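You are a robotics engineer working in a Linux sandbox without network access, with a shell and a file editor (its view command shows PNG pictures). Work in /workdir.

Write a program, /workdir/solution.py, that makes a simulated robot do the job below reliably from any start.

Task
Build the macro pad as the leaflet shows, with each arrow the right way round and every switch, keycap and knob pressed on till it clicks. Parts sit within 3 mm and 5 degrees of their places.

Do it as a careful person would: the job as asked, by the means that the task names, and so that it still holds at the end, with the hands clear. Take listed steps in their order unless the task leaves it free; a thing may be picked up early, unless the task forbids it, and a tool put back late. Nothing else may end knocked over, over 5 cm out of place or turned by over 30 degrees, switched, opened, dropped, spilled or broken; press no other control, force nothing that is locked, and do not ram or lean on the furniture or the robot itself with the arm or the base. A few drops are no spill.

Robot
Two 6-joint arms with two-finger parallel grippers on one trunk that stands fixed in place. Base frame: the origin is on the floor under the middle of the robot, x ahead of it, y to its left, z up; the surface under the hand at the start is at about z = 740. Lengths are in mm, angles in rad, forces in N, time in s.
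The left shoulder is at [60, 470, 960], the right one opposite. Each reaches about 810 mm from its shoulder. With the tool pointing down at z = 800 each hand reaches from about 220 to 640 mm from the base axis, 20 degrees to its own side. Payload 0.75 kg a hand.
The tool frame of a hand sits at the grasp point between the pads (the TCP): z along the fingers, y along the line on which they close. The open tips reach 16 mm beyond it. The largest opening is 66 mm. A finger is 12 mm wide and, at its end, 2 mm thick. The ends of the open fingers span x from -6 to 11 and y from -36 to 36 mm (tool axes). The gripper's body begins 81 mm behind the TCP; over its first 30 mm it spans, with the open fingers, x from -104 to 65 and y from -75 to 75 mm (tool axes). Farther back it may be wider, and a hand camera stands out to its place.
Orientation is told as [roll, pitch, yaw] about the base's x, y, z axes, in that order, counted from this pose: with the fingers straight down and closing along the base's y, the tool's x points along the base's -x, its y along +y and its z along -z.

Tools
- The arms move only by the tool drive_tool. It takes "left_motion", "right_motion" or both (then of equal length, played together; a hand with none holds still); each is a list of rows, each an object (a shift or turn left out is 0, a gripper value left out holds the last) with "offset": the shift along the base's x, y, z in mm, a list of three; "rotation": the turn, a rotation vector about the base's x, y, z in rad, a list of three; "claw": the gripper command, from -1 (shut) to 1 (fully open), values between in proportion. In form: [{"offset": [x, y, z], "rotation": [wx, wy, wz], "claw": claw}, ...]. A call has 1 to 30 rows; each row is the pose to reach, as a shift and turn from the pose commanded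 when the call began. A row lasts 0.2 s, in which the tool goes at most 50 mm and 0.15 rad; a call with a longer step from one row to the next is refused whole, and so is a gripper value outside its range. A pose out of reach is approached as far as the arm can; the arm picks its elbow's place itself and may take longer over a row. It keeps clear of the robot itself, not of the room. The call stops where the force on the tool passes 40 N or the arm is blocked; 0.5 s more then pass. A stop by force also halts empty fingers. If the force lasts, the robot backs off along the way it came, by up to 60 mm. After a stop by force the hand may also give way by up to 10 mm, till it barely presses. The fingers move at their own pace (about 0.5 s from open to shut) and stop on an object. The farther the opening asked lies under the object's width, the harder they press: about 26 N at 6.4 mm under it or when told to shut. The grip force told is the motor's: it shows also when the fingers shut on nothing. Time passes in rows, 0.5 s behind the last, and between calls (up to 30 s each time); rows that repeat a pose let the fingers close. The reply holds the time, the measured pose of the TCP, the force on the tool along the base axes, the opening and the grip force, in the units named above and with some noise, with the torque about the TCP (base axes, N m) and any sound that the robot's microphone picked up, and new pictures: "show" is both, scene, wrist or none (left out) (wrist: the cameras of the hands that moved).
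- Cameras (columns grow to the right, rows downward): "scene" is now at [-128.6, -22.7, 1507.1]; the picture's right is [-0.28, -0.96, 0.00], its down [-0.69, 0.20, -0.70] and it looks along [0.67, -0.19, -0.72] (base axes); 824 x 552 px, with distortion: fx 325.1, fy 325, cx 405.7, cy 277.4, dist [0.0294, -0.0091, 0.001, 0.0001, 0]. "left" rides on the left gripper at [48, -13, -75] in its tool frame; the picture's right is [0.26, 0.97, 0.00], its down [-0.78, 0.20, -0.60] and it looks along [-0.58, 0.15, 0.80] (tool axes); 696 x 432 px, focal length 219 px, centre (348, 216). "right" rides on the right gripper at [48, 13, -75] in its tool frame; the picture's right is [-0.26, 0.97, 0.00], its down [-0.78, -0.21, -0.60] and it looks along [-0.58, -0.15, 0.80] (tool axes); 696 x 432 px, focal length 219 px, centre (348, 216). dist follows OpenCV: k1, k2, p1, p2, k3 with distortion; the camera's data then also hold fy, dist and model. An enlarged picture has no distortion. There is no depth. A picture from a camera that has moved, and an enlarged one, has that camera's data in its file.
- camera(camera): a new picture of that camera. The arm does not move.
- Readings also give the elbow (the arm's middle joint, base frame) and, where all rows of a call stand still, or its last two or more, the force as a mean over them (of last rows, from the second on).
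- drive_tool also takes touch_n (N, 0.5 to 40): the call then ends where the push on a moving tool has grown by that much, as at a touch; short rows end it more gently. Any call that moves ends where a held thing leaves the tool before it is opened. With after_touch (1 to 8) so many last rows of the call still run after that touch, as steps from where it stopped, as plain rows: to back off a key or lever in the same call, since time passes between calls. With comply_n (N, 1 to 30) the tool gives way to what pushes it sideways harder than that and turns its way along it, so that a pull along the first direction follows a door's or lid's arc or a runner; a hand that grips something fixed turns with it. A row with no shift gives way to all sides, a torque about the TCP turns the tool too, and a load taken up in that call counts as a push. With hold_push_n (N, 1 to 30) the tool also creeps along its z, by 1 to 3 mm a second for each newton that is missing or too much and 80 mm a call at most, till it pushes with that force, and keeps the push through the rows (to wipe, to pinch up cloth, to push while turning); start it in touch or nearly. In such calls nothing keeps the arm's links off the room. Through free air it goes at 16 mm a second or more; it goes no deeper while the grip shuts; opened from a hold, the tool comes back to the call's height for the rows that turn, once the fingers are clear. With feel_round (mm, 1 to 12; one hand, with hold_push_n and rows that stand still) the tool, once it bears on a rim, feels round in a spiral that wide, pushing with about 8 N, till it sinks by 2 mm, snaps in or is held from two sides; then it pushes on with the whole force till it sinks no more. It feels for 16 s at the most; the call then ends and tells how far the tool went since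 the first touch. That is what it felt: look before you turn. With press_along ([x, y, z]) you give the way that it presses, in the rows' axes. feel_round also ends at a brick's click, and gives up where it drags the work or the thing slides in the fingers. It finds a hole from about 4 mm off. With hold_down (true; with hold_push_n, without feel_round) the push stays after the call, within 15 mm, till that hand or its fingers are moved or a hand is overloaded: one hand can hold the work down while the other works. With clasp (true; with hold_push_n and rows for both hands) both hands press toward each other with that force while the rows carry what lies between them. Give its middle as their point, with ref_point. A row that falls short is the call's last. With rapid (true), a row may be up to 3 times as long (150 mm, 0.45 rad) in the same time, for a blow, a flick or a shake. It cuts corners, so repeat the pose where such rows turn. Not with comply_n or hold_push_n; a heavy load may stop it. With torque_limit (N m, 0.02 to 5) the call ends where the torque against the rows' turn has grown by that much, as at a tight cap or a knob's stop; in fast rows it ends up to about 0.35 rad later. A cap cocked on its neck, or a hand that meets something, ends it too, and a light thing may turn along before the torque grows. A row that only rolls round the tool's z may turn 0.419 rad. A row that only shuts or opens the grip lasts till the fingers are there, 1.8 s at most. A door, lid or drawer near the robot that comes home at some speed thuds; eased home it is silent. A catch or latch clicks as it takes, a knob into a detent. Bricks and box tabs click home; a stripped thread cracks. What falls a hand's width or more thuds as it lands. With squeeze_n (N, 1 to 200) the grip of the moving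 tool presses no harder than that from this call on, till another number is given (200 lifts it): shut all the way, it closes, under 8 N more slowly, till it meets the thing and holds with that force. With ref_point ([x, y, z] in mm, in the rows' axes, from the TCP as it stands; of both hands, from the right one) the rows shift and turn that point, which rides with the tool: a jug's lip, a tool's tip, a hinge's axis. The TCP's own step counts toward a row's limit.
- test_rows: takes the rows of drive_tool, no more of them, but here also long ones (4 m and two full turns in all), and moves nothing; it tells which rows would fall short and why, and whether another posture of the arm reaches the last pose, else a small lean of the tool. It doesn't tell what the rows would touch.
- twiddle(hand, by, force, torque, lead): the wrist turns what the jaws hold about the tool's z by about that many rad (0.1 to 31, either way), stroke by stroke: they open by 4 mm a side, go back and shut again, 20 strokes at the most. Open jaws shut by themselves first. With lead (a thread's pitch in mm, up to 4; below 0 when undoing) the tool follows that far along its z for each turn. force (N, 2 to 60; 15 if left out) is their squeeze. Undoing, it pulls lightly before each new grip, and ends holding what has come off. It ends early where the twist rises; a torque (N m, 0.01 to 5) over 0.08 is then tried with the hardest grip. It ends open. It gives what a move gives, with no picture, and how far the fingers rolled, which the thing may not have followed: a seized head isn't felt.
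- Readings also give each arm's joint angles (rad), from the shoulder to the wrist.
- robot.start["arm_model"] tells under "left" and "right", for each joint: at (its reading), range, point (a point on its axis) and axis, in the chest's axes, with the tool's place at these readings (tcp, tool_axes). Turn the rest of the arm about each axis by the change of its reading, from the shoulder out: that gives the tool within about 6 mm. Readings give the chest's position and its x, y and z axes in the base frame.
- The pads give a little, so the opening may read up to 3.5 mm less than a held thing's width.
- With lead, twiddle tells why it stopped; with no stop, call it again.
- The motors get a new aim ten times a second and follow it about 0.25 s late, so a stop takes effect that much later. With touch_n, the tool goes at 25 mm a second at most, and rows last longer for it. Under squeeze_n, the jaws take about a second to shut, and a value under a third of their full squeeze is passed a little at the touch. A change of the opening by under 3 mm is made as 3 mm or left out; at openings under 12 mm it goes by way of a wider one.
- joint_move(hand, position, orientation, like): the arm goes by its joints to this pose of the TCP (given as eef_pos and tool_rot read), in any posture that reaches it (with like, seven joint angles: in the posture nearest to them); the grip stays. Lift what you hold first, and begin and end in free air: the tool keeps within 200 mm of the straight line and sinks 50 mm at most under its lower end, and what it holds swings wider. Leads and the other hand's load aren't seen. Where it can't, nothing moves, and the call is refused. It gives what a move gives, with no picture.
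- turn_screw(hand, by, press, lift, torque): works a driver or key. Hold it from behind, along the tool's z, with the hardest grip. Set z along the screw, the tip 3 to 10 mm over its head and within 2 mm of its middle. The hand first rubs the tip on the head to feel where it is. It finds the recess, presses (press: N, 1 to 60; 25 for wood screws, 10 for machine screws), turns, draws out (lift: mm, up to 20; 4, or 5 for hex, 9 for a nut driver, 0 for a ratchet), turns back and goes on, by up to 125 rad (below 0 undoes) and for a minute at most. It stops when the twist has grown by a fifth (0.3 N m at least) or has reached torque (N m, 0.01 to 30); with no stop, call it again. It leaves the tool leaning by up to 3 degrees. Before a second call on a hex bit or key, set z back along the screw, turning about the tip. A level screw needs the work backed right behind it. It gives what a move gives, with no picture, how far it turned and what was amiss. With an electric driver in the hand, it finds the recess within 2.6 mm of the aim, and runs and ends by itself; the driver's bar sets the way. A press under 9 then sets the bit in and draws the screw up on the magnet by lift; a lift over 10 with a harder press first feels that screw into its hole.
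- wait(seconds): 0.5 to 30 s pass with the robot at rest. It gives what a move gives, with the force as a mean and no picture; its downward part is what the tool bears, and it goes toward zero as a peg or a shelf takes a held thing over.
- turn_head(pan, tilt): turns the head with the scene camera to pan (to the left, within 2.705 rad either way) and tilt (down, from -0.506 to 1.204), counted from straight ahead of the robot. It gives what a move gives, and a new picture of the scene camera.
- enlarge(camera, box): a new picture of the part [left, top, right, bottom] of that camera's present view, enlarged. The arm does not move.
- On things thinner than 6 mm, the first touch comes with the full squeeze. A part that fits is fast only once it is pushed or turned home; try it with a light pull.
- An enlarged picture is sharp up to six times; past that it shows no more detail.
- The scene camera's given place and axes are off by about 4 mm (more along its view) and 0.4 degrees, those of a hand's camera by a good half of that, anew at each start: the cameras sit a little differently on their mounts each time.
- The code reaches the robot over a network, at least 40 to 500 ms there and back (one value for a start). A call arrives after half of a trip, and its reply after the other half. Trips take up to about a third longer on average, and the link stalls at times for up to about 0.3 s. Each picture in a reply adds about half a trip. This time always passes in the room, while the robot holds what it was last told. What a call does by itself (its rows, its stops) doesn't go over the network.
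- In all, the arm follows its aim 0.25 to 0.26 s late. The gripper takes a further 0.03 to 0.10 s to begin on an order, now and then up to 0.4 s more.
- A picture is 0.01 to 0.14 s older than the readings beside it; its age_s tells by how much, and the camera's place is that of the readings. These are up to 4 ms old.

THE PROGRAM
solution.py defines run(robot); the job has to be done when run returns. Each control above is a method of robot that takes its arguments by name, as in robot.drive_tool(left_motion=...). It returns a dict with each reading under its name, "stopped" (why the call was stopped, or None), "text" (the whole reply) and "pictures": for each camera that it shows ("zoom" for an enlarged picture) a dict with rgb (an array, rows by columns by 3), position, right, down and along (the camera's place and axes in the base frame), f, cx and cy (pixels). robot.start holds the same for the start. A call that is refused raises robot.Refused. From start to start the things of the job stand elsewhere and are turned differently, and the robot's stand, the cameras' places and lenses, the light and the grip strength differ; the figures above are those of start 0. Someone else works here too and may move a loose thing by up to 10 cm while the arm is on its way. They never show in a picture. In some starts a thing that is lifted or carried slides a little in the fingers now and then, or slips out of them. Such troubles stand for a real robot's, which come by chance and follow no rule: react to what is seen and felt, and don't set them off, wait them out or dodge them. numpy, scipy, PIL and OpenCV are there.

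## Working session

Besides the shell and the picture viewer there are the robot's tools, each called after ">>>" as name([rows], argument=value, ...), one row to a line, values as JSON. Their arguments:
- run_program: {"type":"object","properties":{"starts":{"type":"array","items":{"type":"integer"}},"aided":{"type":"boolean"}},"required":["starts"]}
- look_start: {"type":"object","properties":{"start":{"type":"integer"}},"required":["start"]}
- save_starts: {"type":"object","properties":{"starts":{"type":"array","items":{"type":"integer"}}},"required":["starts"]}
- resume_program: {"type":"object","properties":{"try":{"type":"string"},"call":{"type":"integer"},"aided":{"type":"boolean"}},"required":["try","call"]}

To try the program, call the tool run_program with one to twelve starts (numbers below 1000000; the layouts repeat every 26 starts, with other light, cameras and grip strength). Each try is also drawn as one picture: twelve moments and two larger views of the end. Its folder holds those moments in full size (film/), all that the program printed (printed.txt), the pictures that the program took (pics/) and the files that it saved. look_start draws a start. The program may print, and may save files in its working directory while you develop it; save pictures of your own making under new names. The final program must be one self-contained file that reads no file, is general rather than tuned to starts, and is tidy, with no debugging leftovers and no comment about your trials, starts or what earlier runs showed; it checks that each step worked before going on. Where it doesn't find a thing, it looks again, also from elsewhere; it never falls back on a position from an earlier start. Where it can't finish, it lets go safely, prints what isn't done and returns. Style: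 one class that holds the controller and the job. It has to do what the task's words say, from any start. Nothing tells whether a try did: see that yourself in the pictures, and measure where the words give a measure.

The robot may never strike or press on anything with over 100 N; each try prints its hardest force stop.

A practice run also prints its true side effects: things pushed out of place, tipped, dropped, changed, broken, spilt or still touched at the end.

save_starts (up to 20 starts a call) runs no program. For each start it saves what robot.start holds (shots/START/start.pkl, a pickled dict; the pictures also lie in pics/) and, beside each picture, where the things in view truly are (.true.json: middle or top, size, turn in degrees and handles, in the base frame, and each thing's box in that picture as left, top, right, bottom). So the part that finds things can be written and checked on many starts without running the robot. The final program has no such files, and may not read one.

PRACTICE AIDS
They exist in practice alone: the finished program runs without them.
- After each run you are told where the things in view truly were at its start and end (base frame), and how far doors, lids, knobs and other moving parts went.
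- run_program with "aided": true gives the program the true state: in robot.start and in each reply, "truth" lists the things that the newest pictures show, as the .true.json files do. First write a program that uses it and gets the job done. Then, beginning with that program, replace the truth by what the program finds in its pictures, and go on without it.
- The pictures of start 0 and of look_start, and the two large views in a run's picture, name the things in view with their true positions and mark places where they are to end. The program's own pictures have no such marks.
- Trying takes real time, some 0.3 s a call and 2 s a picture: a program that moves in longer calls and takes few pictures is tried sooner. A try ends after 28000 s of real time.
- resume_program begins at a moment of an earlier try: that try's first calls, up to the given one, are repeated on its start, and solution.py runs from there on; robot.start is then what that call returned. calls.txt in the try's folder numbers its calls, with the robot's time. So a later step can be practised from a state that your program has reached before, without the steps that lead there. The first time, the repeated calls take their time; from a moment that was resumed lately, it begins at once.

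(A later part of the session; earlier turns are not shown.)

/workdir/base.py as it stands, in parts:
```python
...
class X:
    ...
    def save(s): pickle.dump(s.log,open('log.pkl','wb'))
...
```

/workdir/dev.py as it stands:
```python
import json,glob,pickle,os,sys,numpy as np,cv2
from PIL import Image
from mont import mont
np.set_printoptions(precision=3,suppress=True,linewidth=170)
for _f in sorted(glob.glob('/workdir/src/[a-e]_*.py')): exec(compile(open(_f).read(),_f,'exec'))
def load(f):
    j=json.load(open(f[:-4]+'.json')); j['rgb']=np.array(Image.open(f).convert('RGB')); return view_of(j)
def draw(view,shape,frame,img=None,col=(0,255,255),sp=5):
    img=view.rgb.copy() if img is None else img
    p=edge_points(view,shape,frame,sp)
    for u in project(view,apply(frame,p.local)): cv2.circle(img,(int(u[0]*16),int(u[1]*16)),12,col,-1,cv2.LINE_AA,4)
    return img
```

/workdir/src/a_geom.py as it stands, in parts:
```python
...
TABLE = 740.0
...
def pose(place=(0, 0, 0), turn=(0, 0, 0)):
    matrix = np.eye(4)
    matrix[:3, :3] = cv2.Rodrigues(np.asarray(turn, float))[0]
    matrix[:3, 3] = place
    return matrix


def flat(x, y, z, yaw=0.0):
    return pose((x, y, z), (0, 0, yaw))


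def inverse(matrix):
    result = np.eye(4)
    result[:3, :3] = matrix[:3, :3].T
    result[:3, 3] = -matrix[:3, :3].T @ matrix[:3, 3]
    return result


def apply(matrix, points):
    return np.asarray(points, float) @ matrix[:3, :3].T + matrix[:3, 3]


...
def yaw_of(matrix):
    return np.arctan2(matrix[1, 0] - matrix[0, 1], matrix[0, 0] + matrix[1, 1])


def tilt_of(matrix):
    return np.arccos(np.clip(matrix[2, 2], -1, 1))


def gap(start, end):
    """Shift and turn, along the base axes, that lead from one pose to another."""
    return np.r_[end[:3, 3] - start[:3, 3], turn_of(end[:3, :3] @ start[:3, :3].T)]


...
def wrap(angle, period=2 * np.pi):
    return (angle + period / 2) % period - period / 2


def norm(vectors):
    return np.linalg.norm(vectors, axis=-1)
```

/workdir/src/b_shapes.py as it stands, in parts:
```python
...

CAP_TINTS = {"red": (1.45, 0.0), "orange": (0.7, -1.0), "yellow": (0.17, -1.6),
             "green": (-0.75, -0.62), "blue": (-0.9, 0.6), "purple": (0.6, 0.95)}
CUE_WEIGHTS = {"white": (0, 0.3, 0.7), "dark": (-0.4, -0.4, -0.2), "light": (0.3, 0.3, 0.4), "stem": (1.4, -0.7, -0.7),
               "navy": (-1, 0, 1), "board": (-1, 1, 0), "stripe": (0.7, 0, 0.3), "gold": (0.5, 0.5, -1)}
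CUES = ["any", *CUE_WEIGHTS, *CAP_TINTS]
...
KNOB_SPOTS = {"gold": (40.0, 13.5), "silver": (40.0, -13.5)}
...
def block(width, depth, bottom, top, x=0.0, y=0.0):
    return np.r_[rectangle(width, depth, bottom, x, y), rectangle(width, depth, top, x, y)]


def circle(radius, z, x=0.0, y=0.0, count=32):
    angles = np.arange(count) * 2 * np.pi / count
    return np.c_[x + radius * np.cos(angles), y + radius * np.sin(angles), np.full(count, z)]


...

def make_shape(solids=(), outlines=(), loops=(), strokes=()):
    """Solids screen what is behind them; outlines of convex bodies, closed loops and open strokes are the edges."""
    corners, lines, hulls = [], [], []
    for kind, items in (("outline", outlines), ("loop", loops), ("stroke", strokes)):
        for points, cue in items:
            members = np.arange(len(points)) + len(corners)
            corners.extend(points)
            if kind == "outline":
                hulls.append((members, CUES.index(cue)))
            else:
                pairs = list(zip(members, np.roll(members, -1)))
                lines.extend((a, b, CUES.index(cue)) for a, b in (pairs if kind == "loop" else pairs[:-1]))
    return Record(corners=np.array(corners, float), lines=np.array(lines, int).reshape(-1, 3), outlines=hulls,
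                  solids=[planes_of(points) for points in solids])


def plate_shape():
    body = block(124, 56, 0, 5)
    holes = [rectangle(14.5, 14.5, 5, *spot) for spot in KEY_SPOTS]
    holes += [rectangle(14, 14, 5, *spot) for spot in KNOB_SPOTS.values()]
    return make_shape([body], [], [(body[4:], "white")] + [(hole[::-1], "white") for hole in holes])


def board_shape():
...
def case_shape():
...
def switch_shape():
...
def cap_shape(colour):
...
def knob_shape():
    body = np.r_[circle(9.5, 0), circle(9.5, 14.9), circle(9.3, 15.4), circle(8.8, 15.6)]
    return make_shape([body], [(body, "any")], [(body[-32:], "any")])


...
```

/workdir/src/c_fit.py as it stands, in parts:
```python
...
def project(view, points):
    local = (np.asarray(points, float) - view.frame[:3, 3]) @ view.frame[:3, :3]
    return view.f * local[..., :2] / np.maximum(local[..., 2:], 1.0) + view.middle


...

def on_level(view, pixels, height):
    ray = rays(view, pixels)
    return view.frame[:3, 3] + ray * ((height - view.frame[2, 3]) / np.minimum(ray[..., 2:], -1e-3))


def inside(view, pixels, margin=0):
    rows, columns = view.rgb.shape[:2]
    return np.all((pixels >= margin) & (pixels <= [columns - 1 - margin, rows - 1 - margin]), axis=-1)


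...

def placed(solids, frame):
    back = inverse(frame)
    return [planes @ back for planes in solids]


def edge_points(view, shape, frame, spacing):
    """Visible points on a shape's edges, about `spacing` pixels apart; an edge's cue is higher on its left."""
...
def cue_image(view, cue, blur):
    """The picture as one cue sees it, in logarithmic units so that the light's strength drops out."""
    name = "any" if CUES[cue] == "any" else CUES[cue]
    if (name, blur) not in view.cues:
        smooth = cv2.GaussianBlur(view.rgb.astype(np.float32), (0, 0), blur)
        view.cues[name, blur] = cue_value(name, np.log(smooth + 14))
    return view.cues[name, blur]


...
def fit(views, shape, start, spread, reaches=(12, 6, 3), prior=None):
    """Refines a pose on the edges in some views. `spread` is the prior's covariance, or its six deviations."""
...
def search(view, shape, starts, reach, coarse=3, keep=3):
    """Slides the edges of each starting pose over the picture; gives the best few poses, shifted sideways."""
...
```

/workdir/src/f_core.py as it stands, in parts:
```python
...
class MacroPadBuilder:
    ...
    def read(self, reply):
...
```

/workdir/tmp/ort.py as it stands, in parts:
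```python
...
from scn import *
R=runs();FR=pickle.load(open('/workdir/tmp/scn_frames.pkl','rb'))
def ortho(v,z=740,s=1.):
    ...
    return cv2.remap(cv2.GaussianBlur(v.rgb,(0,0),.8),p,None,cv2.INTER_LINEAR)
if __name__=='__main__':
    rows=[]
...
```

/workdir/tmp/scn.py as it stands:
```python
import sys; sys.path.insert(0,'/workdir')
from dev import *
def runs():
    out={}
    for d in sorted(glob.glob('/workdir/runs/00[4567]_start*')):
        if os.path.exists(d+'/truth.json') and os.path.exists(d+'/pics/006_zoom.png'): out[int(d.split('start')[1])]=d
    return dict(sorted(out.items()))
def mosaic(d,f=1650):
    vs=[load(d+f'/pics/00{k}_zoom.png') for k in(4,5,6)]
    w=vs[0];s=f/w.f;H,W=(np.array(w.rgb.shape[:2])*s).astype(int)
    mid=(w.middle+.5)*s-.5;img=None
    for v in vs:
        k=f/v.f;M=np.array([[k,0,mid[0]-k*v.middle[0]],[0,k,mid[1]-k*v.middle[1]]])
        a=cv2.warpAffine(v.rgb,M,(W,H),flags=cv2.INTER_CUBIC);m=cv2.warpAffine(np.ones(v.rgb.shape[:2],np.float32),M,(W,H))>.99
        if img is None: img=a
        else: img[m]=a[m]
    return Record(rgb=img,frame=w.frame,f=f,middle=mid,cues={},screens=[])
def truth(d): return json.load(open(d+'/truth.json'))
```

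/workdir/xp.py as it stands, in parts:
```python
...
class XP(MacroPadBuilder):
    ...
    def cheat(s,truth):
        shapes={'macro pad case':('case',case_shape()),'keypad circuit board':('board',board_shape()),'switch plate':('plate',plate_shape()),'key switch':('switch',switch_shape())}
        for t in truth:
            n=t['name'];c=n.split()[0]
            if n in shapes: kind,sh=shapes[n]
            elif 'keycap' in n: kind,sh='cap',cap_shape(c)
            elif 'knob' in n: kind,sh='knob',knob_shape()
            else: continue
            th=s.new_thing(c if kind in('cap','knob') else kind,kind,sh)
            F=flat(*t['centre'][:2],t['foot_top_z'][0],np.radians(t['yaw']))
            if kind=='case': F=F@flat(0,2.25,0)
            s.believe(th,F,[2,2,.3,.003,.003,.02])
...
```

View /workdir/tmp/m.png

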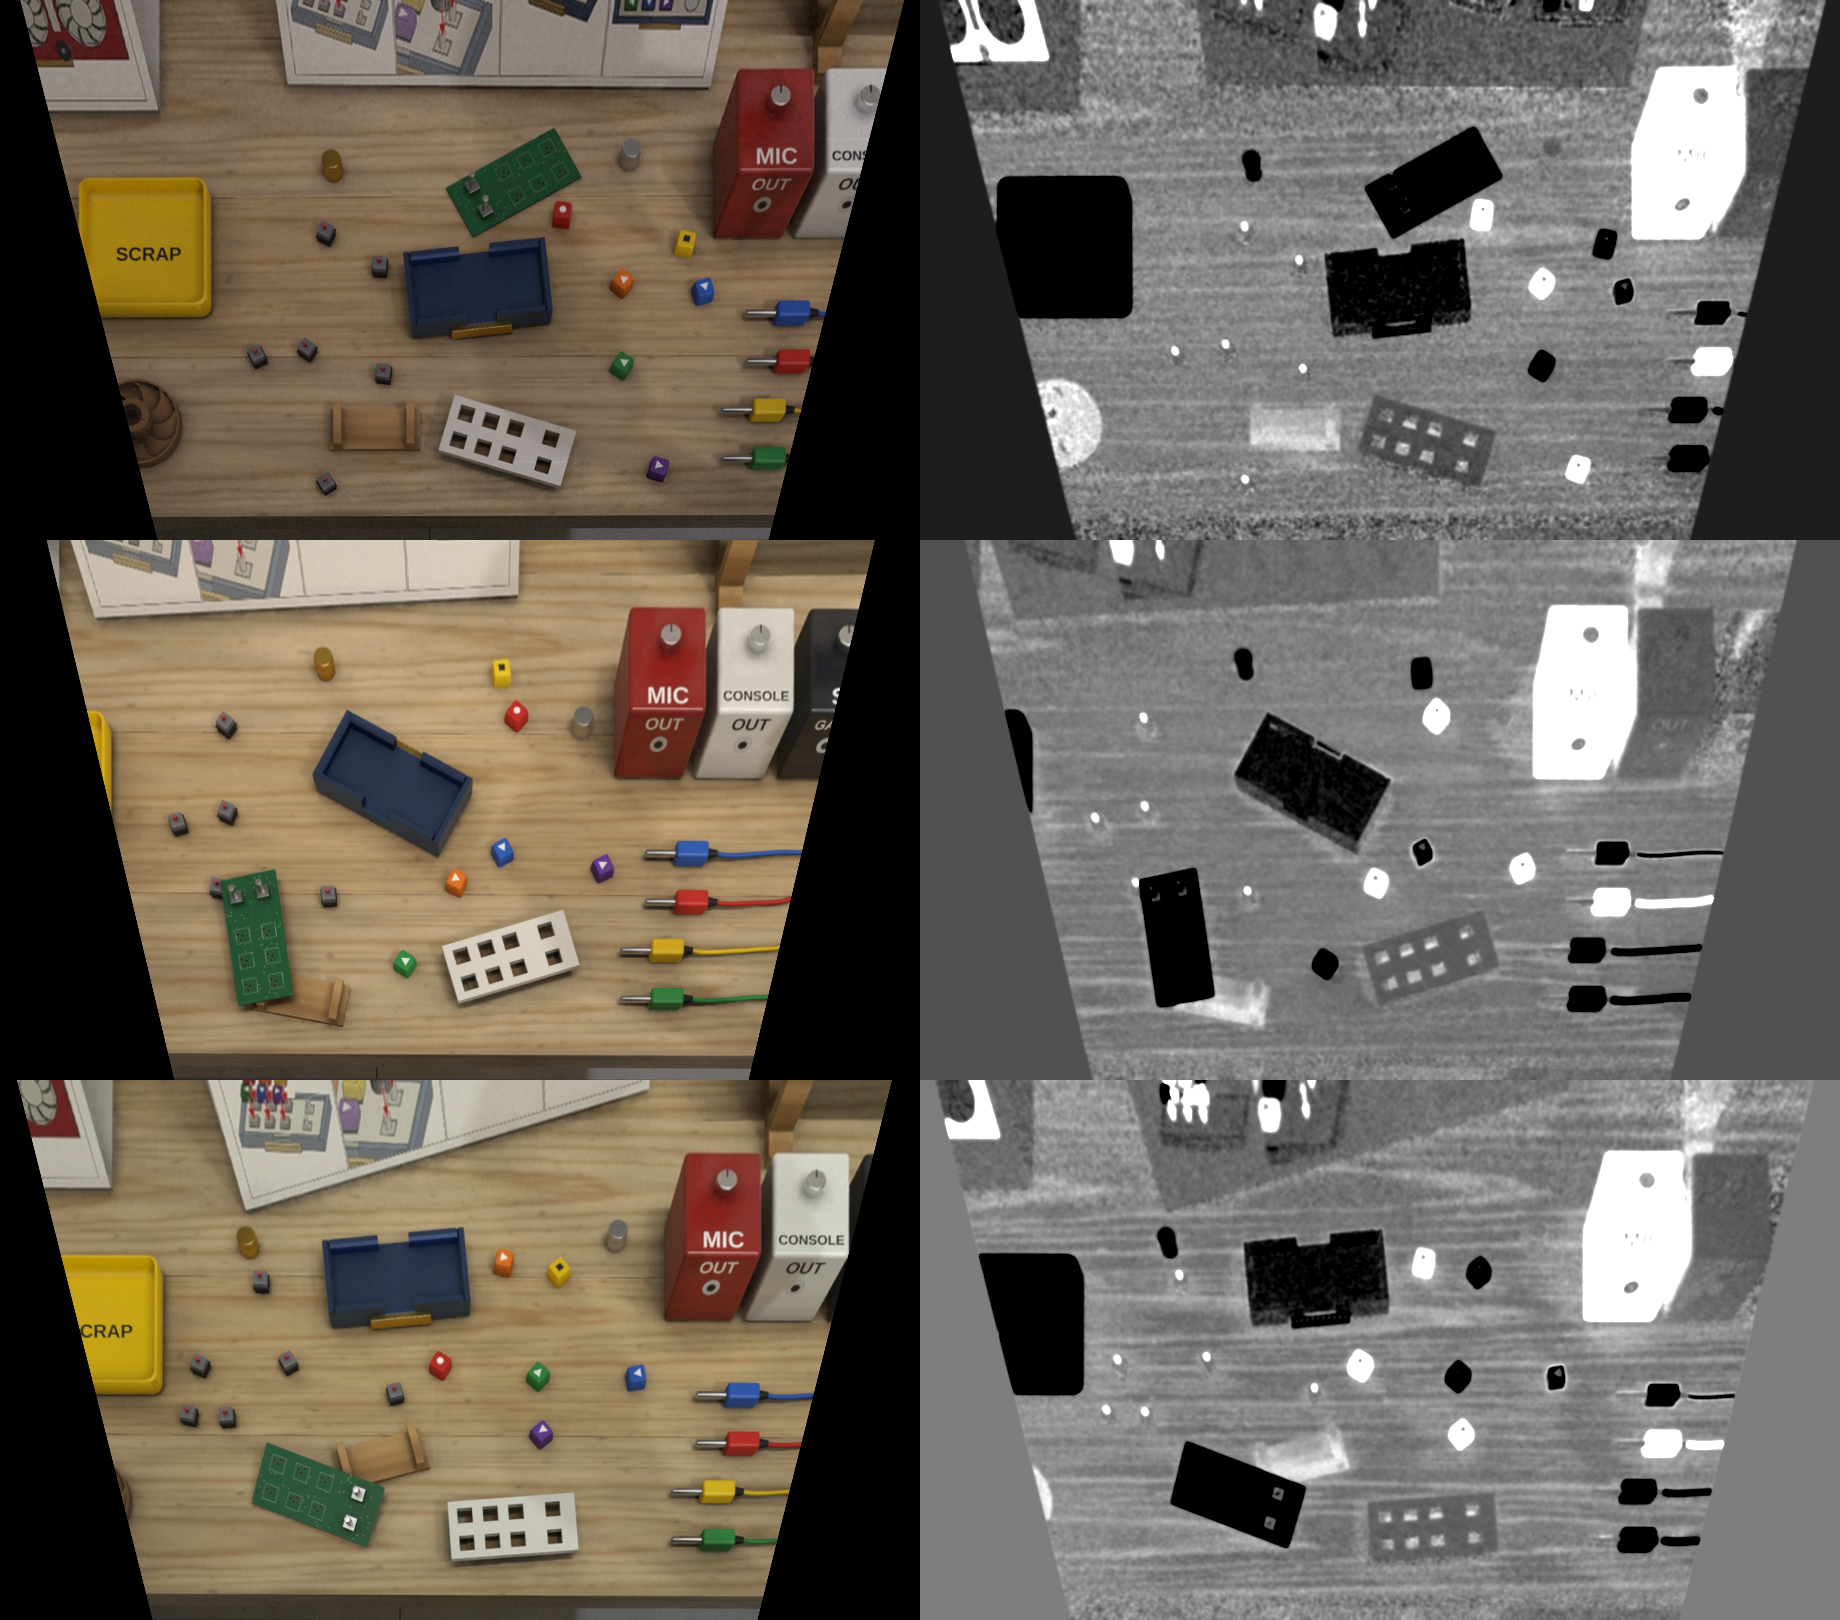

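```bash
cd /workdir && python3 - <<'EOF'
s=open('src/b_shapes.py').read()
a=s.index('CAP_TINTS =');b=s.index('CUE_WEIGHTS =')
s=s[:a]+'''CAP_TINTS = {"red": (1.12, -0.13), "orange": (0.61, -0.82), "yellow": (0.19, -1.42),
             "green": (-0.67, -0.59), "blue": (-0.38, 0.54), "purple": (0.4, 0.63)}
TINTS = {**CAP_TINTS, "gold": (0.24, -0.76), "case": (-0.19, 0.31), "board": (-0.6, -0.38), "grey": (0.04, -0.03)}
'''+s[b:]
s=s.replace('''def plate_shape():''','''def combined(members):
    """One shape from several, each given with its pose."""
    whole = Record(corners=np.zeros((0, 3)), lines=np.zeros((0, 3), int), outlines=[], solids=[])
    for shape, frame in members:
        first = len(whole.corners)
        whole.corners = np.r_[whole.corners, apply(frame, shape.corners)]
        whole.lines = np.r_[whole.lines, shape.lines + [first, first, 0]]
        whole.outlines += [(ring + first, cue) for ring, cue in shape.outlines]
        whole.solids += placed(shape.solids, frame)
    return whole


def plate_shape():''')
s=s.replace('''def make_shape(''','''def placed(solids, frame):
    back = inverse(frame)
    return [planes @ back for planes in solids]


def make_shape(''')
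open('src/b_shapes.py','w').write(s)
s=open('src/c_fit.py').read()
s=s.replace('''def placed(solids, frame):
    back = inverse(frame)
    return [planes @ back for planes in solids]


''','')
s=s.replace('''    name = "any" if CUES[cue] == "any" else CUES[cue]
''','''    name = CUES[cue]
''')
s=s.replace('''def on_level(''','''def cropped(view, points, margin):
    """The part of a view round some points, with a margin in pixels."""
    pixels, size = project(view, points), np.array(view.rgb.shape[1::-1])
    left, top = np.clip(pixels.min(0) - margin, 0, size - 16).astype(int)
    right, bottom = np.clip(pixels.max(0) + margin, (left + 16, top + 16), size).astype(int)
    return Record(**{**vars(view), "rgb": view.rgb[top:bottom, left:right], "middle": view.middle - (left, top), "cues": {}})


def stitched(views):
    """One view from several enlarged pictures of a camera that stood still."""
    f = min(view.f for view in views)
    spans = [(np.array([(0, 0), view.rgb.shape[1::-1]]) - view.middle) * f / view.f for view in views]
    middle = -np.min(spans, (0, 1))
    width, height = (np.max(spans, (0, 1)) + middle).astype(int)
    rgb = np.zeros((height, width, 3), np.uint8)
    for view in views:
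        warp = np.c_[f / view.f * np.eye(2), middle - f / view.f * view.middle]
        cv2.warpAffine(view.rgb, warp, (width, height), rgb, borderMode=cv2.BORDER_TRANSPARENT)
    return Record(rgb=rgb, frame=views[0].frame, f=f, middle=middle, cues={}, screens=[])


def on_level(''')
open('src/c_fit.py','w').write(s)
EOF
cat > src/e_scene.py <<'EOF'


# ---------------------------------------------------------------- finding things on the bench

BENCH_CORNER, BENCH_CELLS, CELL = np.array([220.0, -480.0]), (340, 480), 2.0


def bench_points(cells, height):
    cells = np.asarray(cells, float)
    return np.concatenate([BENCH_CORNER + CELL * cells, np.full(cells.shape[:-1] + (1,), height)], -1)


def bench_cells(points):
    cells = np.clip(np.rint((points[..., :2] - BENCH_CORNER) / CELL), 0, np.subtract(BENCH_CELLS, 1)).astype(int)
    return cells[..., 0], cells[..., 1]


def bench_pixels(view, height):
    return project(view, bench_points(np.moveaxis(np.indices(BENCH_CELLS), 0, -1), height)).astype(np.float32)


def disc(radius):
    return cv2.getStructuringElement(cv2.MORPH_ELLIPSE, (2 * round(radius / CELL) + 1,) * 2)


def share_within(mask, radius, beyond=0):
    """For each cell, the share of the mask in a disc or a ring round it."""
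    window = disc(radius).astype(np.float32)
    if beyond:
        window -= np.pad(disc(beyond), (len(window) - len(disc(beyond))) // 2)
    return cv2.filter2D(mask.astype(np.float32), -1, window / window.sum())


def bench_map(view, height):
    """A view laid out from above on a level: its tints, its brightness against the wood's, and where it shows wood."""
    pixels = bench_pixels(view, height)
    logs = cv2.remap(cue_image(view, 0, 1.3), pixels, None, cv2.INTER_LINEAR)
    seen = inside(view, pixels, 2) & (logs[..., 1] > 2.7)
    tint = logs[..., ::2] - logs[..., 1:2]
    wooden = seen & (norm(tint - (0.15, -0.26)) < 0.15)
    offset, light = tint - np.median(tint[wooden], 0), logs[..., 1] - np.median(logs[wooden, 1])
    wooden = seen & (offset[..., 1] > -0.3) & (offset[..., 1] < 0.14) & (np.abs(offset[..., 0]) < 0.2) & (light > -0.9)
    redness = share_within(np.where(wooden, offset @ (1, 0.45), 0), 6) / np.maximum(share_within(wooden, 6), 0.3)
    return Record(tint=tint, light=light, seen=seen, wood=wooden, bare=wooden & (redness < 0.035), height=height)


def tinted(bench, name, radius):
    return bench.seen & (norm(bench.tint - TINTS[name]) < radius)


def peaks_of(bench, merit, least, count):
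    places = []
    while len(places) < count and merit.max() > least:
        row, column = np.unravel_index(merit.argmax(), merit.shape)
        places.append(bench_points((row, column), bench.height))
        cv2.circle(merit, (int(column), int(row)), int(14 / CELL), 0, -1)
    return places


def small_leads(bench, thing, known):
    """Places where the colours of a small part show, with bare bench or known things round them."""
    grey = tinted(bench, "grey", 0.14) & (bench.light < 0.15)
    stems = share_within(bench.seen & (bench.tint[..., 0] > 0.42) & (bench.tint[..., 1] > -0.45), 4)
    if thing.kind == "switch":
        merit = share_within(grey, 8) * np.minimum(8 * cv2.dilate(stems, disc(6)), 1)
    elif thing.name == "silver":
        merit = share_within(grey, 8) * (cv2.dilate(stems, disc(6)) < 0.03)
    else:
        merit = share_within(tinted(bench, thing.name, 0.3), 8)
    return peaks_of(bench, merit * (share_within(bench.wood | known, 26, 18) > 0.7) * ~known, 0.3, 9)


def large_leads(bench, thing):
    """Middle and direction of the patches that have a large part's colour and about its size."""
    if thing.kind == "plate":
        mask = tinted(bench, "grey", 0.12) & (bench.light > 0.1)
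    else:
        mask = tinted(bench, thing.kind, 0.24)
    mask = cv2.morphologyEx(cv2.morphologyEx(mask.astype(np.uint8), cv2.MORPH_CLOSE, disc(2)), cv2.MORPH_OPEN, disc(2))
    leads = []
    for outline in cv2.findContours(mask, cv2.RETR_EXTERNAL, cv2.CHAIN_APPROX_NONE)[0]:
        corners = bench_points(cv2.boxPoints(cv2.minAreaRect(outline))[:, ::-1], bench.height)
        short, long = sorted(np.diff(corners[:3], axis=0), key=norm)
        if 35 < norm(short) < 130 and 80 < norm(long) < 190:
            leads.append((corners.mean(0), np.arctan2(long[1], long[0])))
    return leads


def best_fit(view, shape, starts, spread, reaches):
    return max((fit([view], shape, start, spread, reaches) for start in starts), key=lambda found: found.score)


def find_small(view, bench, thing, known):
    """All sightings of a kind of small part, the best first."""
    sightings = []
    for place in small_leads(bench, thing, known):
        part = cropped(view, place + block(50, 50, -10, 10), 8)
        yaws = np.arange(0, 2 * np.pi / thing.symmetry - 0.01, np.pi / 6)
        starts = [flat(*place[:2], TABLE, yaw) for yaw in yaws]
        starts = search(part, thing.shape, starts, 6 * view.f / norm(place - view.frame[:3, 3]), 1, 6)
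        if starts:
            sightings.append(best_fit(part, thing.shape, starts, [5, 5, 0.1, 0.002, 0.002, 0.3], (5, 3)))
    return sorted(sightings, key=lambda found: -found.score)


def find_large(view, bench, thing):
    """All sightings of the case, which stands on the bench, or of the board or plate, which may lie on something."""
    sightings, eye = [], view.frame[:3, 3]
    for place, yaw in large_leads(bench, thing):
        part = cropped(view, place + block(190, 190, -15, 25), 8)
        if thing.kind == "case":
            starts = [flat(*place[:2], TABLE, yaw + turn + skew) for turn in (0, np.pi) for skew in np.linspace(-0.15, 0.15, 7)]
            spread = [9, 9, 0.1, 0.002, 0.002, 0.1]
        else:
            starts = [flat(*place, yaw + turn + skew) @ pose(turn=(roll, pitch, 0)) for turn in (0, np.pi)
                      for skew in (-0.08, 0, 0.08) for roll in (-0.3, 0, 0.3) for pitch in (-0.18, 0, 0.18)]
            spread = [9, 9, 5, 0.2, 0.2, 0.1]
        starts = search(part, thing.shape, starts, 14 * view.f / norm(place - eye), 2, 8)
        if starts:
            sightings.append(best_fit(part, thing.shape, starts, spread, (9, 5, 3)))
    return sorted(sightings, key=lambda found: -found.score)


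def covered(view, height, bodies):
    """The cells of a level that these bodies (sets of points) hide in a view, with a margin."""
    mask = np.zeros(view.rgb.shape[:2], np.uint8)
    for points in bodies:
        cv2.fillConvexPoly(mask, cv2.convexHull(project(view, points).astype(np.int32)), 1)
    return cv2.remap(mask, bench_pixels(view, height), None, cv2.INTER_NEAREST) > 0


def clutter_of(bench, known):
    """A guess at the height of all that is neither bare bench nor a part: half as high as it reaches in the view."""
    other = ~bench.bare & ~(cv2.dilate(known.astype(np.uint8), disc(4)) > 0)
    other = cv2.morphologyEx(other.astype(np.uint8), cv2.MORPH_CLOSE, disc(2))
    thick = cv2.morphologyEx(other, cv2.MORPH_OPEN, disc(4))
    other = (thick | (cv2.morphologyEx(other & ~bench.wood, cv2.MORPH_OPEN, np.ones((2, 2))))) > 0
    runs = np.cumsum((~other).ravel("F") | (np.arange(other.size) % len(other) == 0))
    reach = CELL * np.bincount(runs)[runs].reshape(other.shape, order="F")
    return np.where(other, np.where(bench.seen, np.maximum(0.5 * reach, 12), 12), 0).astype(np.float32)
EOF
cat > tmp/det.py <<'EOF'
import sys,time; sys.path.insert(0,'/workdir/tmp')
from scn import *
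R=runs();FR=pickle.load(open('/workdir/tmp/scn_frames.pkl','rb'))
def kinds():
    T=[Record(name=k,kind=k,shape=s,symmetry=1) for k,s in(('case',case_shape()),('board',board_shape()),('plate',plate_shape()))]
    T.append(Record(name='switch',kind='switch',shape=switch_shape(),symmetry=4))
    T+=[Record(name=c,kind='cap',shape=cap_shape(c),symmetry=4 if c in('red','yellow') else 1) for c in CAP_TINTS]
    return T+[Record(name=c,kind='knob',shape=knob_shape(),symmetry=12) for c in KNOB_SPOTS]
def detect(v,verbose=None):
    b=bench_map(v,TABLE+10);out=[];known=None;msg=''
    for t in kinds():
        if t.kind in('case','board','plate'): S=find_large(v,b,t)
        else:
            if known is None: known=covered(v,b.height,[apply(f,k.shape.corners) for k,f,_ in out]);v.screens=sum((placed(k.shape.solids,f) for k,f,_ in out),[])
            S=find_small(v,b,t,known)
        n=6 if t.kind=='switch' else 1
        msg+=f' {t.name[:3]}:'+','.join(f'{int(100*s.score)}' for s in (S[:n+1] if n==1 else S[4:]))
        out+=[(t,s.frame,s.score) for s in S[:n] if s.score>.4]
    b=bench_map(v,TABLE);cl=clutter_of(b,covered(v,TABLE,[apply(f,k.shape.corners) for k,f,_ in out]))
    return out,cl,msg
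if __name__=='__main__':
  ims=[];save={}
  for n in ([int(a) for a in sys.argv[1:]] or R):
    v=mosaic(R[n]);v.frame=FR[n];t0=time.time();out,cl,msg=detect(v);bad='';save[n]=([(k.name,f) for k,f,_ in out],cl)
    for t in truth(R[n]):
        c=[(k,f) for k,f,_ in out if k.name in t['name'].replace('switch plate','plate').split()]
        if not c: bad+=' MISS '+t['name'];continue
        k,f=min(c,key=lambda kf:norm(kf[1][:2,3]-t['centre'][:2]))
        mid=apply(f,(k.shape.corners.min(0)+k.shape.corners.max(0))/2);e=mid-t['centre'];ey=np.degrees(wrap(yaw_of(f)-np.radians(t['yaw']),2*np.pi/k.symmetry))
        if norm(e)>5 or (abs(ey)>6 and k.kind!='knob') or abs(np.degrees(tilt_of(f))-t['tilt'])>4: bad+=f' [{k.name} {e.round(0)} {ey:.0f} {np.degrees(tilt_of(f)):.0f}/{t["tilt"]}]'
    print(n,f'{time.time()-t0:.0f}s',msg,bad)
    p=bench_pixels(v,TABLE);o=cv2.remap(v.rgb,p,None,cv2.INTER_LINEAR);o[cl>0]=(o[cl>0]*.4+np.c_[cl[cl>0].clip(0,150),0*cl[cl>0],150-cl[cl>0].clip(0,150)]).astype(np.uint8);ims.append(o[::-1,::-1])
  ims+=[0*ims[0]]*(-len(ims)%4);Image.fromarray(np.vstack([np.hstack(ims[i:i+4]) for i in range(0,len(ims),4)])).save('/workdir/tmp/m.png')
  if len(sys.argv)<2: pickle.dump(save,open('/workdir/tmp/det.pkl','wb'))
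EOF
python3 tmp/det.py
```

```text
2 3s  cas:68 boa:75 pla:85,33 swi:62,59,26 red:85,84 ora:81,81 yel:80,77 gre:84,82 blu:78,76 pur:84,84 gol:74,74 sil:21,17  [board [ 4.  1. -5.] 1 10/9]
3 2s  cas:55 boa:70 pla:84 swi: red:84,83 ora:75,72 yel:78,73 gre:82,81 blu:80,79 pur:81,81 gol:74,73 sil:14,14  [orange [ 6.  1. -3.] -2 0/0] [switch [-58.  38.   2.] 30 0/0] [yellow [ 5.  0. -3.] -2 0/0] [switch [-67.   7.   1.] 33 0/0] [purple [ 4. -0. -4.] 2 0/0] [gold [ 3.  2. -4.] 12 0/0] MISS silver knob [green [262. 257.  -4.] -26 0/90]
4 2s  cas:67 boa:75 pla:82,27 swi:59,50 red:78,38 ora:74,72 yel:67,32 gre:75,70 blu:77,73 pur:78,72 gol:72,70 sil:13,13  [board [ 4.  1. -6.] 0 14/16] [red [-5.  1.  3.] -2 0/0] [yellow [-4.  1.  3.] -5 0/0] [switch [-2. -1.  1.] 11 0/0]
5 2s  cas:65 boa:75 pla:81,28 swi:58,57 red:82,42 ora:75,74 yel:79,75 gre:83,80 blu:79,78 pur:81 gol:73,71 sil:16,16  [board [ 5.  0. -6.] 0 15/17]
6 2s  cas:66 boa:75 pla:85,28 swi: red:84,42 ora:80,79 yel:78,73 gre:82,82 blu:79,77 pur:82,81 gol:72,71 sil:21,20  [case [ 3. -1. -4.] -0 0/0] [board [ 6.  2. -8.] -0 11/11] [red [-5. -1.  4.] -1 0/0] [orange [-4. -0.  4.] 3 0/0] [switch [ -10. -112.    2.] -1 0/0] MISS silver knob
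7 2s  cas:59 boa:73 pla:84,27 swi:61,61 red:82,81 ora:79,78 yel:80,37 gre:82,81 blu:78,75 pur:78 gol:75,38 sil:57,42  [case [ 3.  2. -4.] -0 0/0] [board [-5. -1.  4.] 0 3/0] [red [-3.  1.  4.] -1 0/0]
8 2s  cas:67 boa:74 pla:86,34 swi:61,35 red:83,82 ora:79,79 yel:77,74 gre:84,41 blu:82,81 pur:82,81 gol:76,75 sil:15,14  [board [ 4.  1. -6.] -0 25/24] [switch [106.  -6.   2.] -8 0/0]
9 2s  cas:67 boa:76 pla:85,29 swi:54,26 red:85,83 ora:79,79 yel:77,74 gre:84,83 blu:79,78 pur:82,80 gol:75,74 sil:17,16  [board [ 4.  1. -6.] 1 11/11] [purple [ 3. -1. -4.] 1 0/0] MISS silver knob
10 3s  cas:66 boa:62 pla:82,29 swi:58,51 red:80,77 ora:78,75 yel:75,70 gre:72,31 blu:79,77 pur:77,75 gol:73,72 sil:13,12  [board [-7. -2.  7.] -1 4/0] [switch [-1. -3.  0.] 8 0/0] [switch [-2. -3.  1.] -6 0/0]
11 2s  cas:61 boa:76 pla:84,28 swi:45 red:84,84 ora:78,77 yel:67,64 gre:83,31 blu:78,41 pur:83,83 gol:73,71 sil:17,15  [case [ 4. -0. -3.] -1 0/0] [board [ 8.  1. -9.] 0 5/5] [yellow [ 5. -1. -3.] -5 0/0] [purple [ 4. -1. -5.] 1 0/0] [gold [ 6. -1. -3.] 14 0/0] MISS silver knob
12 3s  cas:59 boa:72 pla:87,29 swi:61,54 red:83,83 ora:78,76 yel:84,84 gre:84,83 blu:79,77 pur:80,79 gol:77,41 sil:24,14  [case [ 5. -0. -5.] 0 0/0] [red [-4.  1.  4.] 1 0/0] [blue [ 2. -0. -4.] -0 0/0]
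13 2s  cas:66 boa:75 pla:85 swi:61,60 red:80,78 ora:80,79 yel:81,76 gre:83,82 blu:76,30 pur:82,26 gol:70,69 sil:19,13  [board [ 6.  0. -6.] 0 9/9] [orange [ 3. -1. -4.] 1 0/0] [gold [ 7. -2. -3.] 4 0/0] MISS silver knob
14 2s  cas:68 boa:66 pla:85,34 swi:62,56,29 red:84,84 ora:80,80 yel:79,77 gre:83,37 blu:80,77 pur:77,74 gol:73,73 sil:25,25  [board [-6.  2.  6.] 1 3/0] [orange [-3.  1.  4.] 2 0/0] [purple [ 2. -1. -4.] -2 0/0]
15 3s  cas:65 boa:74 pla:85,29 swi:58,57,25 red:84,83 ora:77,76 yel:73,37 gre:80,76 blu:79,77 pur:81,80 gol:75,75 sil:20,20  [purple [ 3. -2. -4.] 0 0/0] [gold [ 6.  1. -4.] -6 0/0]
16 2s  cas:64 boa:53 pla:81,26 swi:60,58 red:84,82 ora:77,75 yel:73,68 gre:78,20 blu:80,79 pur:81,81 gol:72,69 sil:13,11  [board [-6. -2.  7.] 0 2/0] [blue [ 3. -1. -4.] -1 0/0] [purple [-4.  0.  4.] 1 0/0]
18 2s  cas:67 boa:67 pla:83,32 swi:61,51,23 red:85,82 ora:79,78 yel:78,76 gre:72,71 blu:78,78 pur:82,81 gol:74,72 sil:18,17  [switch [-4. -1.  2.] 10 0/0] [blue [ 5. -1. -4.] 0 0/0] [purple [ 4. -1. -5.] 1 0/0]
19 2s  cas:65 boa:76 pla:85,30 swi: red:84,81 ora:81,81 yel:80,77 gre:84,83 blu:81,80 pur:81,80 gol:74,74 sil:18,17  [board [ 5.  1. -7.] 0 14/14] [blue [-4.  1.  4.] -0 0/0] MISS silver knob MISS scorched fan MISS fan shroud
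20 3s  cas:65 boa:74 pla:85,29 swi:62,62,30 red:44,43 ora:78,77 yel:82,80 gre:83,82 blu:79,79 pur:82,82 gol:74,74 sil:60,29  [case [ 4.  0. -4.] -1 0/0] [orange [-5.  0.  4.] -2 0/0] [purple [-4.  1.  4.] -2 0/0] [gold [ 5.  1. -4.] 14 0/0]
21 2s  cas:63 boa:74 pla:85 swi: red:84,82 ora:80,79 yel:74,70 gre:80,78 blu:80,79 pur:82,81 gol:73,72 sil:20,18  [board [ 3.  0. -6.] 0 1/0] [switch [ 51. -40.   1.] 32 0/0] MISS silver knob [green [112. 218.  -5.] 71 0/90]
22 2s  cas:69 boa:63 pla:82,28 swi:60,59 red:82,81 ora:79,77 yel:77,73 gre:76,75 blu:79,76 pur:82,81 gol:72,71 sil:22,22  [board [-3. -1.  4.] 0 3/0] [switch [-3. -2.  2.] 7 0/0]
23 3s  cas:58 boa:60 pla:82,28 swi:60,49,24 red:75,72 ora:71,66 yel:69,65 gre:72,36 blu:71,70 pur:78,75 gol:72,72 sil:27,20  [case [ 4. -0. -4.] 0 0/0] [board [-4.  2.  7.] 0 4/0] [orange [-3.  1.  4.] -2 0/0] [gold [ 7.  1. -5.] 11 0/0]
24 2s  cas:66 boa:77 pla:85,29 swi:62,26 red:85,41 ora:73,72 yel:77,34 gre:82,33 blu:79,79 pur:84,82 gol:77,76 sil:29,25  [board [ 3.  2. -7.] -1 16/16] [red [-4.  2.  3.] 1 0/0] [switch [-27.  69.   2.] 28 0/0] [yellow [-4.  2.  4.] 3 0/0] [blue [ 3. -0. -4.] -0 0/0]
25 2s  cas:62 boa:76 pla:86,30 swi:61 red:84,82 ora:80,79 yel:78,75 gre:83,34 blu:79,76 pur:84,83 gol:74,73 sil:23,19  [board [ 4.  2. -4.] 1 8/9] [red [-4.  1.  4.] -2 0/0] MISS silver knob
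```

```bash
cd /workdir && python3 - <<'EOF'
s=open('src/e_scene.py').read()
s=s.replace('''def best_fit(view, shape, starts, spread, reaches):
    return max((fit([view], shape, start, spread, reaches) for start in starts), key=lambda found: found.score)
''','''def fit_on_level(view, shape, starts, reach, spread):
    """The best fit near any of some poses, all of one height, that may be `reach` mm off."""
    scale, height = view.f / norm(starts[0][:3, 3] - view.frame[:3, 3]), starts[0][2, 3]
    results = [Record(frame=starts[0], score=0.0)]
    for start in search(view, shape, starts, reach * scale, int(1 + reach * scale / 15), 6):
        start[:3, 3] = on_level(view, project(view, start[:3, 3]), height)
        results.append(fit([view], shape, start, spread, (8, 5, 3) if reach * scale > 15 else (5, 3)))
    return max(results, key=lambda found: found.score)


def distinct(sightings, least):
    """The sightings that are good enough and not of the same thing, the best first."""
    kept = []
    for found in sorted(sightings, key=lambda found: -found.score):
        if found.score >= least and all(norm(gap(found.frame, other.frame)[:3]) > 12 for other in kept):
            kept.append(found)
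    return kept
''')
a=s.index('def find_small');b=s.index('def covered')
s=s[:a]+'''def find_small(view, bench, thing, known):
    """All sightings of a kind of small part."""
    sightings = []
    for place in small_leads(bench, thing, known):
        starts = [flat(*place[:2], TABLE, yaw) for yaw in np.arange(0, 2 * np.pi / thing.symmetry - 0.01, np.pi / 8)]
        part = cropped(view, place + block(50, 50, -10, 10), 8)
        sightings.append(fit_on_level(part, thing.shape, starts, 7, [5, 5, 0.1, 0.002, 0.002, 0.3]))
    return distinct(sightings, 0.2)


def find_large(view, bench, thing):
    """All sightings of the case, which stands on the bench, or of the board or plate, which may lie on something."""
    sightings = []
    for place, yaw in large_leads(bench, thing):
        if thing.kind == "case":
            starts = [flat(*place[:2], TABLE, yaw + turn + skew) for turn in (0, np.pi) for skew in np.linspace(-0.15, 0.15, 7)]
            spread = [9, 9, 0.1, 0.002, 0.002, 0.1]
        else:
            starts = [flat(*place, yaw + turn + skew) @ pose(turn=(roll, pitch, 0)) for turn in (0, np.pi)
                      for skew in (-0.08, 0, 0.08) for roll in (-0.3, 0, 0.3) for pitch in (-0.18, 0, 0.18)]
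            spread = [9, 9, 5, 0.2, 0.2, 0.1]
        sightings.append(fit_on_level(cropped(view, place + block(190, 190, -15, 25), 8), thing.shape, starts, 14, spread))
    return distinct(sightings, 0.2)


'''+s[b:]
open('src/e_scene.py','w').write(s)
s=open('tmp/det.py').read()
s=s.replace("symmetry=12","symmetry=16").replace("if not c: bad","if t['tilt']>60 or 'fan' in t['name']: continue\n        if not c: bad").replace("norm(e)>5 or","norm(e)>(5 if k.kind!='board' else 13) or")
open('tmp/det.py','w').write(s)
EOF
python3 - <<'EOF'
import sys; sys.path.insert(0,'/workdir/tmp')
from scn import *
R=runs();FR=pickle.load(open('/workdir/tmp/scn_frames.pkl','rb'));ims=[]
for n in(3,6,9,11,13,19):
    v=mosaic(R[n]);v.frame=FR[n];t=[t for t in truth(R[n]) if 'silver' in t['name']][0]
    b=bench_map(v,750);r,c=bench_cells(np.array(t['centre'],float));w=(slice(r-12,r+13),slice(c-12,c+13))
    print(n,b.tint[r-2:r+3,c].round(2).tolist(),b.light[r-3:r+4,c].round(2),share_within(b.wood,26,18)[r,c])
    ims.append(cv2.resize(cropped(v,np.array(t['centre'])+block(1,1,0,1),30).rgb,(240,240)))
Image.fromarray(np.hstack(ims)).save('/workdir/tmp/m.png')
EOF
```

```text
3 [[0.029999999329447746, -0.05000000074505806], [0.009999999776482582, -0.009999999776482582], [0.019999999552965164, -0.009999999776482582], [0.019999999552965164, -0.019999999552965164], [0.019999999552965164, -0.019999999552965164]] [-0.11  0.14 -0.1  -0.19 -0.2  -0.22 -0.23] 1.0
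6 [[0.019999999552965164, -0.03999999910593033], [0.019999999552965164, -0.029999999329447746], [0.019999999552965164, -0.029999999329447746], [0.009999999776482582, -0.029999999329447746], [0.009999999776482582, -0.029999999329447746]] [ 0.01 -0.04 -0.27 -0.3  -0.31 -0.31 -0.3 ] 1.0
9 [[0.05000000074505806, -0.05000000074505806], [0.019999999552965164, -0.009999999776482582], [0.019999999552965164, -0.0], [0.019999999552965164, -0.0], [0.019999999552965164, -0.009999999776482582]] [-0.17  0.02  0.04 -0.04 -0.05 -0.06 -0.07] 1.0
11 [[0.1599999964237213, -0.23999999463558197], [0.07999999821186066, -0.09000000357627869], [0.05000000074505806, -0.03999999910593033], [0.05000000074505806, -0.05000000074505806], [0.05000000074505806, -0.05000000074505806]] [-0.32 -0.26 -0.06 -0.15 -0.25 -0.26 -0.27] 1.0
13 [[0.03999999910593033, -0.05999999865889549], [0.009999999776482582, 0.0], [0.0, 0.009999999776482582], [0.0, 0.009999999776482582], [-0.0, 0.009999999776482582]] [-0.14 -0.03 -0.04 -0.1  -0.1  -0.11 -0.1 ] 1.0
19 [[0.019999999552965164, -0.009999999776482582], [0.009999999776482582, 0.009999999776482582], [0.009999999776482582, 0.009999999776482582], [0.009999999776482582, 0.009999999776482582], [0.009999999776482582, 0.009999999776482582]] [-0.17  0.   -0.12 -0.12 -0.13 -0.13 -0.13] 1.0
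```

```bash
cd /workdir && python3 - <<'EOF'
s=open('src/e_scene.py').read()
s=s.replace('''    grey = tinted(bench, "grey", 0.14) & (bench.light < 0.15)
''','''    grey = tinted(bench, "grey", 0.14) & (bench.light < 0.2) & ~bench.wood
''')
open('src/e_scene.py','w').write(s)
EOF
cat > tmp/dbg.py <<'EOF'
import sys; sys.path.insert(0,'/workdir/tmp')
from det import *
for n in(3,9):
    v=mosaic(R[n]);v.frame=FR[n];t=[t for t in truth(R[n]) if 'silver' in t['name']][0]
    b=bench_map(v,750);k=kinds()[-1];L=small_leads(b,k,np.zeros(BENCH_CELLS,bool));print(t['centre'],[l[:2].tolist() for l in L])
    print([(round(s.score,2),s.frame[:2,3].round()) for s in find_small(v,b,k,np.zeros(BENCH_CELLS,bool))])
EOF
python3 tmp/dbg.py
```

```text
[474.0, -191.0, 748.0] [[220.0, -296.0], [220.0, -280.0], [220.0, -264.0], [220.0, -248.0], [220.0, -232.0], [220.0, -216.0], [478.0, -192.0], [586.0, 382.0], [220.0, -200.0]]
[(0.6, array([ 475., -191.])), (0.44, array([590., 383.]))]
[626.0, -147.0, 748.0] [[220.0, -328.0], [220.0, -312.0], [220.0, -296.0], [220.0, -280.0], [220.0, -264.0], [220.0, -248.0], [220.0, -232.0], [220.0, -216.0], [220.0, -200.0]]
[(0.21, array([ 229., -234.])), (0.21, array([ 228., -272.])), (0.21, array([ 229., -201.]))]
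```

```bash
cd /workdir && python3 - <<'EOF'
s=open('src/e_scene.py').read()
s=s.replace("-1, window / window.sum())","-1, window / window.sum(), borderType=cv2.BORDER_CONSTANT)")
s=s.replace("> 0.7) * ~known, 0.3, 9)","> 0.65) * ~known, 0.3, 12)")
open('src/e_scene.py','w').write(s)
EOF
python3 tmp/det.py
```

```text
2 2s  cas:69 boa:75 pla:86,34 swi:62,61 red:86,42 ora:81 yel:79,35 gre:83,32 blu:78,39 pur:83 gol:74,31 sil:54,43 
3 2s  cas:60 boa:70 pla:84 swi: red:84,22 ora:74 yel:78,21 gre:84,82 blu:79 pur:83 gol:73,41 sil:60,44  [switch [-56.  38.  -0.] 30 0/0] [switch [-66.   7.  -0.] 35 0/0] [green [-43. 259.  -0.] 118 0/0]
4 2s  cas:63 boa:75 pla:82,27 swi:61,60 red:80,38 ora:74 yel:69,32 gre:73,32 blu:75,37 pur:76 gol:72,36 sil:59,40 
5 2s  cas:65 boa:75 pla:81,27 swi:60,60 red:83,42 ora:76 yel:78,34 gre:82,45 blu:78,40 pur:83 gol:72,51 sil:61,42 
6 2s  cas:68 boa:74 pla:85,29 swi: red:85,42 ora:80 yel:79,37 gre:82,35 blu:79,39 pur:82 gol:71,28 sil:65,49  [switch [  -8. -111.   -0.] -2 0/0]
7 3s  cas:65 boa:71 pla:84,28 swi:61,60 red:82,41 ora:79 yel:81,38 gre:82,48 blu:77,38 pur:80 gol:75,38 sil:57,41 
8 2s  cas:68 boa:74 pla:86,34 swi:54 red:83,40 ora:80 yel:77,35 gre:84,36 blu:82,39 pur:83 gol:75,33 sil:57,52  [switch [108.  -6.  -0.] -9 0/0] [switch [-0. -1. -0.] 8 0/0]
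9 2s  cas:67 boa:75 pla:85,29 swi:57 red:85,40 ora:80 yel:76,33 gre:84,33 blu:80,38 pur:81 gol:74,43 sil:57,46 
10 2s  cas:64 boa:62 pla:82,29 swi:61,61 red:79,39 ora:77 yel:73,34 gre:75,45 blu:80,37 pur:76 gol:73,40 sil:57,42 
11 3s  cas:65 boa:76 pla:84,28 swi:56 red:85,40 ora:78,32 yel:66,35 gre:83,38 blu:79,40 pur:84 gol:72,46 sil:51,46 
12 3s  cas:67 boa:71 pla:87,29 swi:63,52 red:83,40 ora:78,31 yel:84,37 gre:83,43 blu:78,38 pur:80 gol:77,41 sil:59,47 
13 2s  cas:69 boa:74 pla:85 swi:60 red:80 ora:81 yel:79 gre:83 blu:77 pur:82 gol:69,38 sil:55,45 
14 3s  cas:70 boa:65 pla:85,34 swi:63,61 red:83,48 ora:80,34 yel:77,37 gre:84,39 blu:80,41 pur:77 gol:73,47 sil:56,42 
15 3s  cas:67 boa:74 pla:85,30 swi:62,62 red:84,40 ora:79,33 yel:76,35 gre:78,76 blu:78,38 pur:80 gol:75,34 sil:63,41 
16 2s  cas:63 boa:53 pla:81,26 swi:60,59 red:83 ora:76 yel:71,34 gre:80,42 blu:80,45 pur:82 gol:71 sil:49,40 
18 3s  cas:66 boa:69 pla:84,31 swi:62,62,26 red:84,40 ora:80 yel:77,36 gre:72,55 blu:78,39 pur:83 gol:73,45 sil:60,40 
19 2s  cas:64 boa:76 pla:85,29 swi: red:83 ora:81,34 yel:79,39 gre:84,31 blu:80,50 pur:81 gol:74 sil:61,42 
20 3s  cas:69 boa:74 pla:85,28 swi:63,62,28 red:43,41 ora:78,32 yel:82,36 gre:84,36 blu:79,39 pur:82 gol:74,39 sil:61,45 
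21 2s  cas:63 boa:74 pla:85 swi: red:84,25 ora:81 yel:74 gre:82,80 blu:79 pur:82 gol:73,43 sil:62,50  [switch [ 52. -40.  -0.] 34 0/0] [green [ 30. 284.  -0.] -76 0/0]
22 2s  cas:66 boa:66 pla:83,27 swi:60,59,25 red:82,28 ora:79,34 yel:77,41 gre:77,51 blu:78,46 pur:82 gol:72,36 sil:58,43 
23 3s  cas:61 boa:60 pla:82,28 swi:60,59,26 red:76,39 ora:73 yel:68,33 gre:74,41 blu:70,37 pur:77 gol:72,44 sil:59,44  [yellow [ 1.  1. -0.] 6 0/0]
24 3s  cas:67 boa:76 pla:86,29 swi:60 red:85,41 ora:73 yel:79,33 gre:83,39 blu:79,38 pur:83 gol:77,45 sil:63,49  [switch [-25.  69.  -0.] 25 0/0]
25 3s  cas:66 boa:76 pla:86,29 swi:61 red:85,40 ora:81,33 yel:79,37 gre:84,42 blu:78,39 pur:84 gol:74,43 sil:61,47 
```

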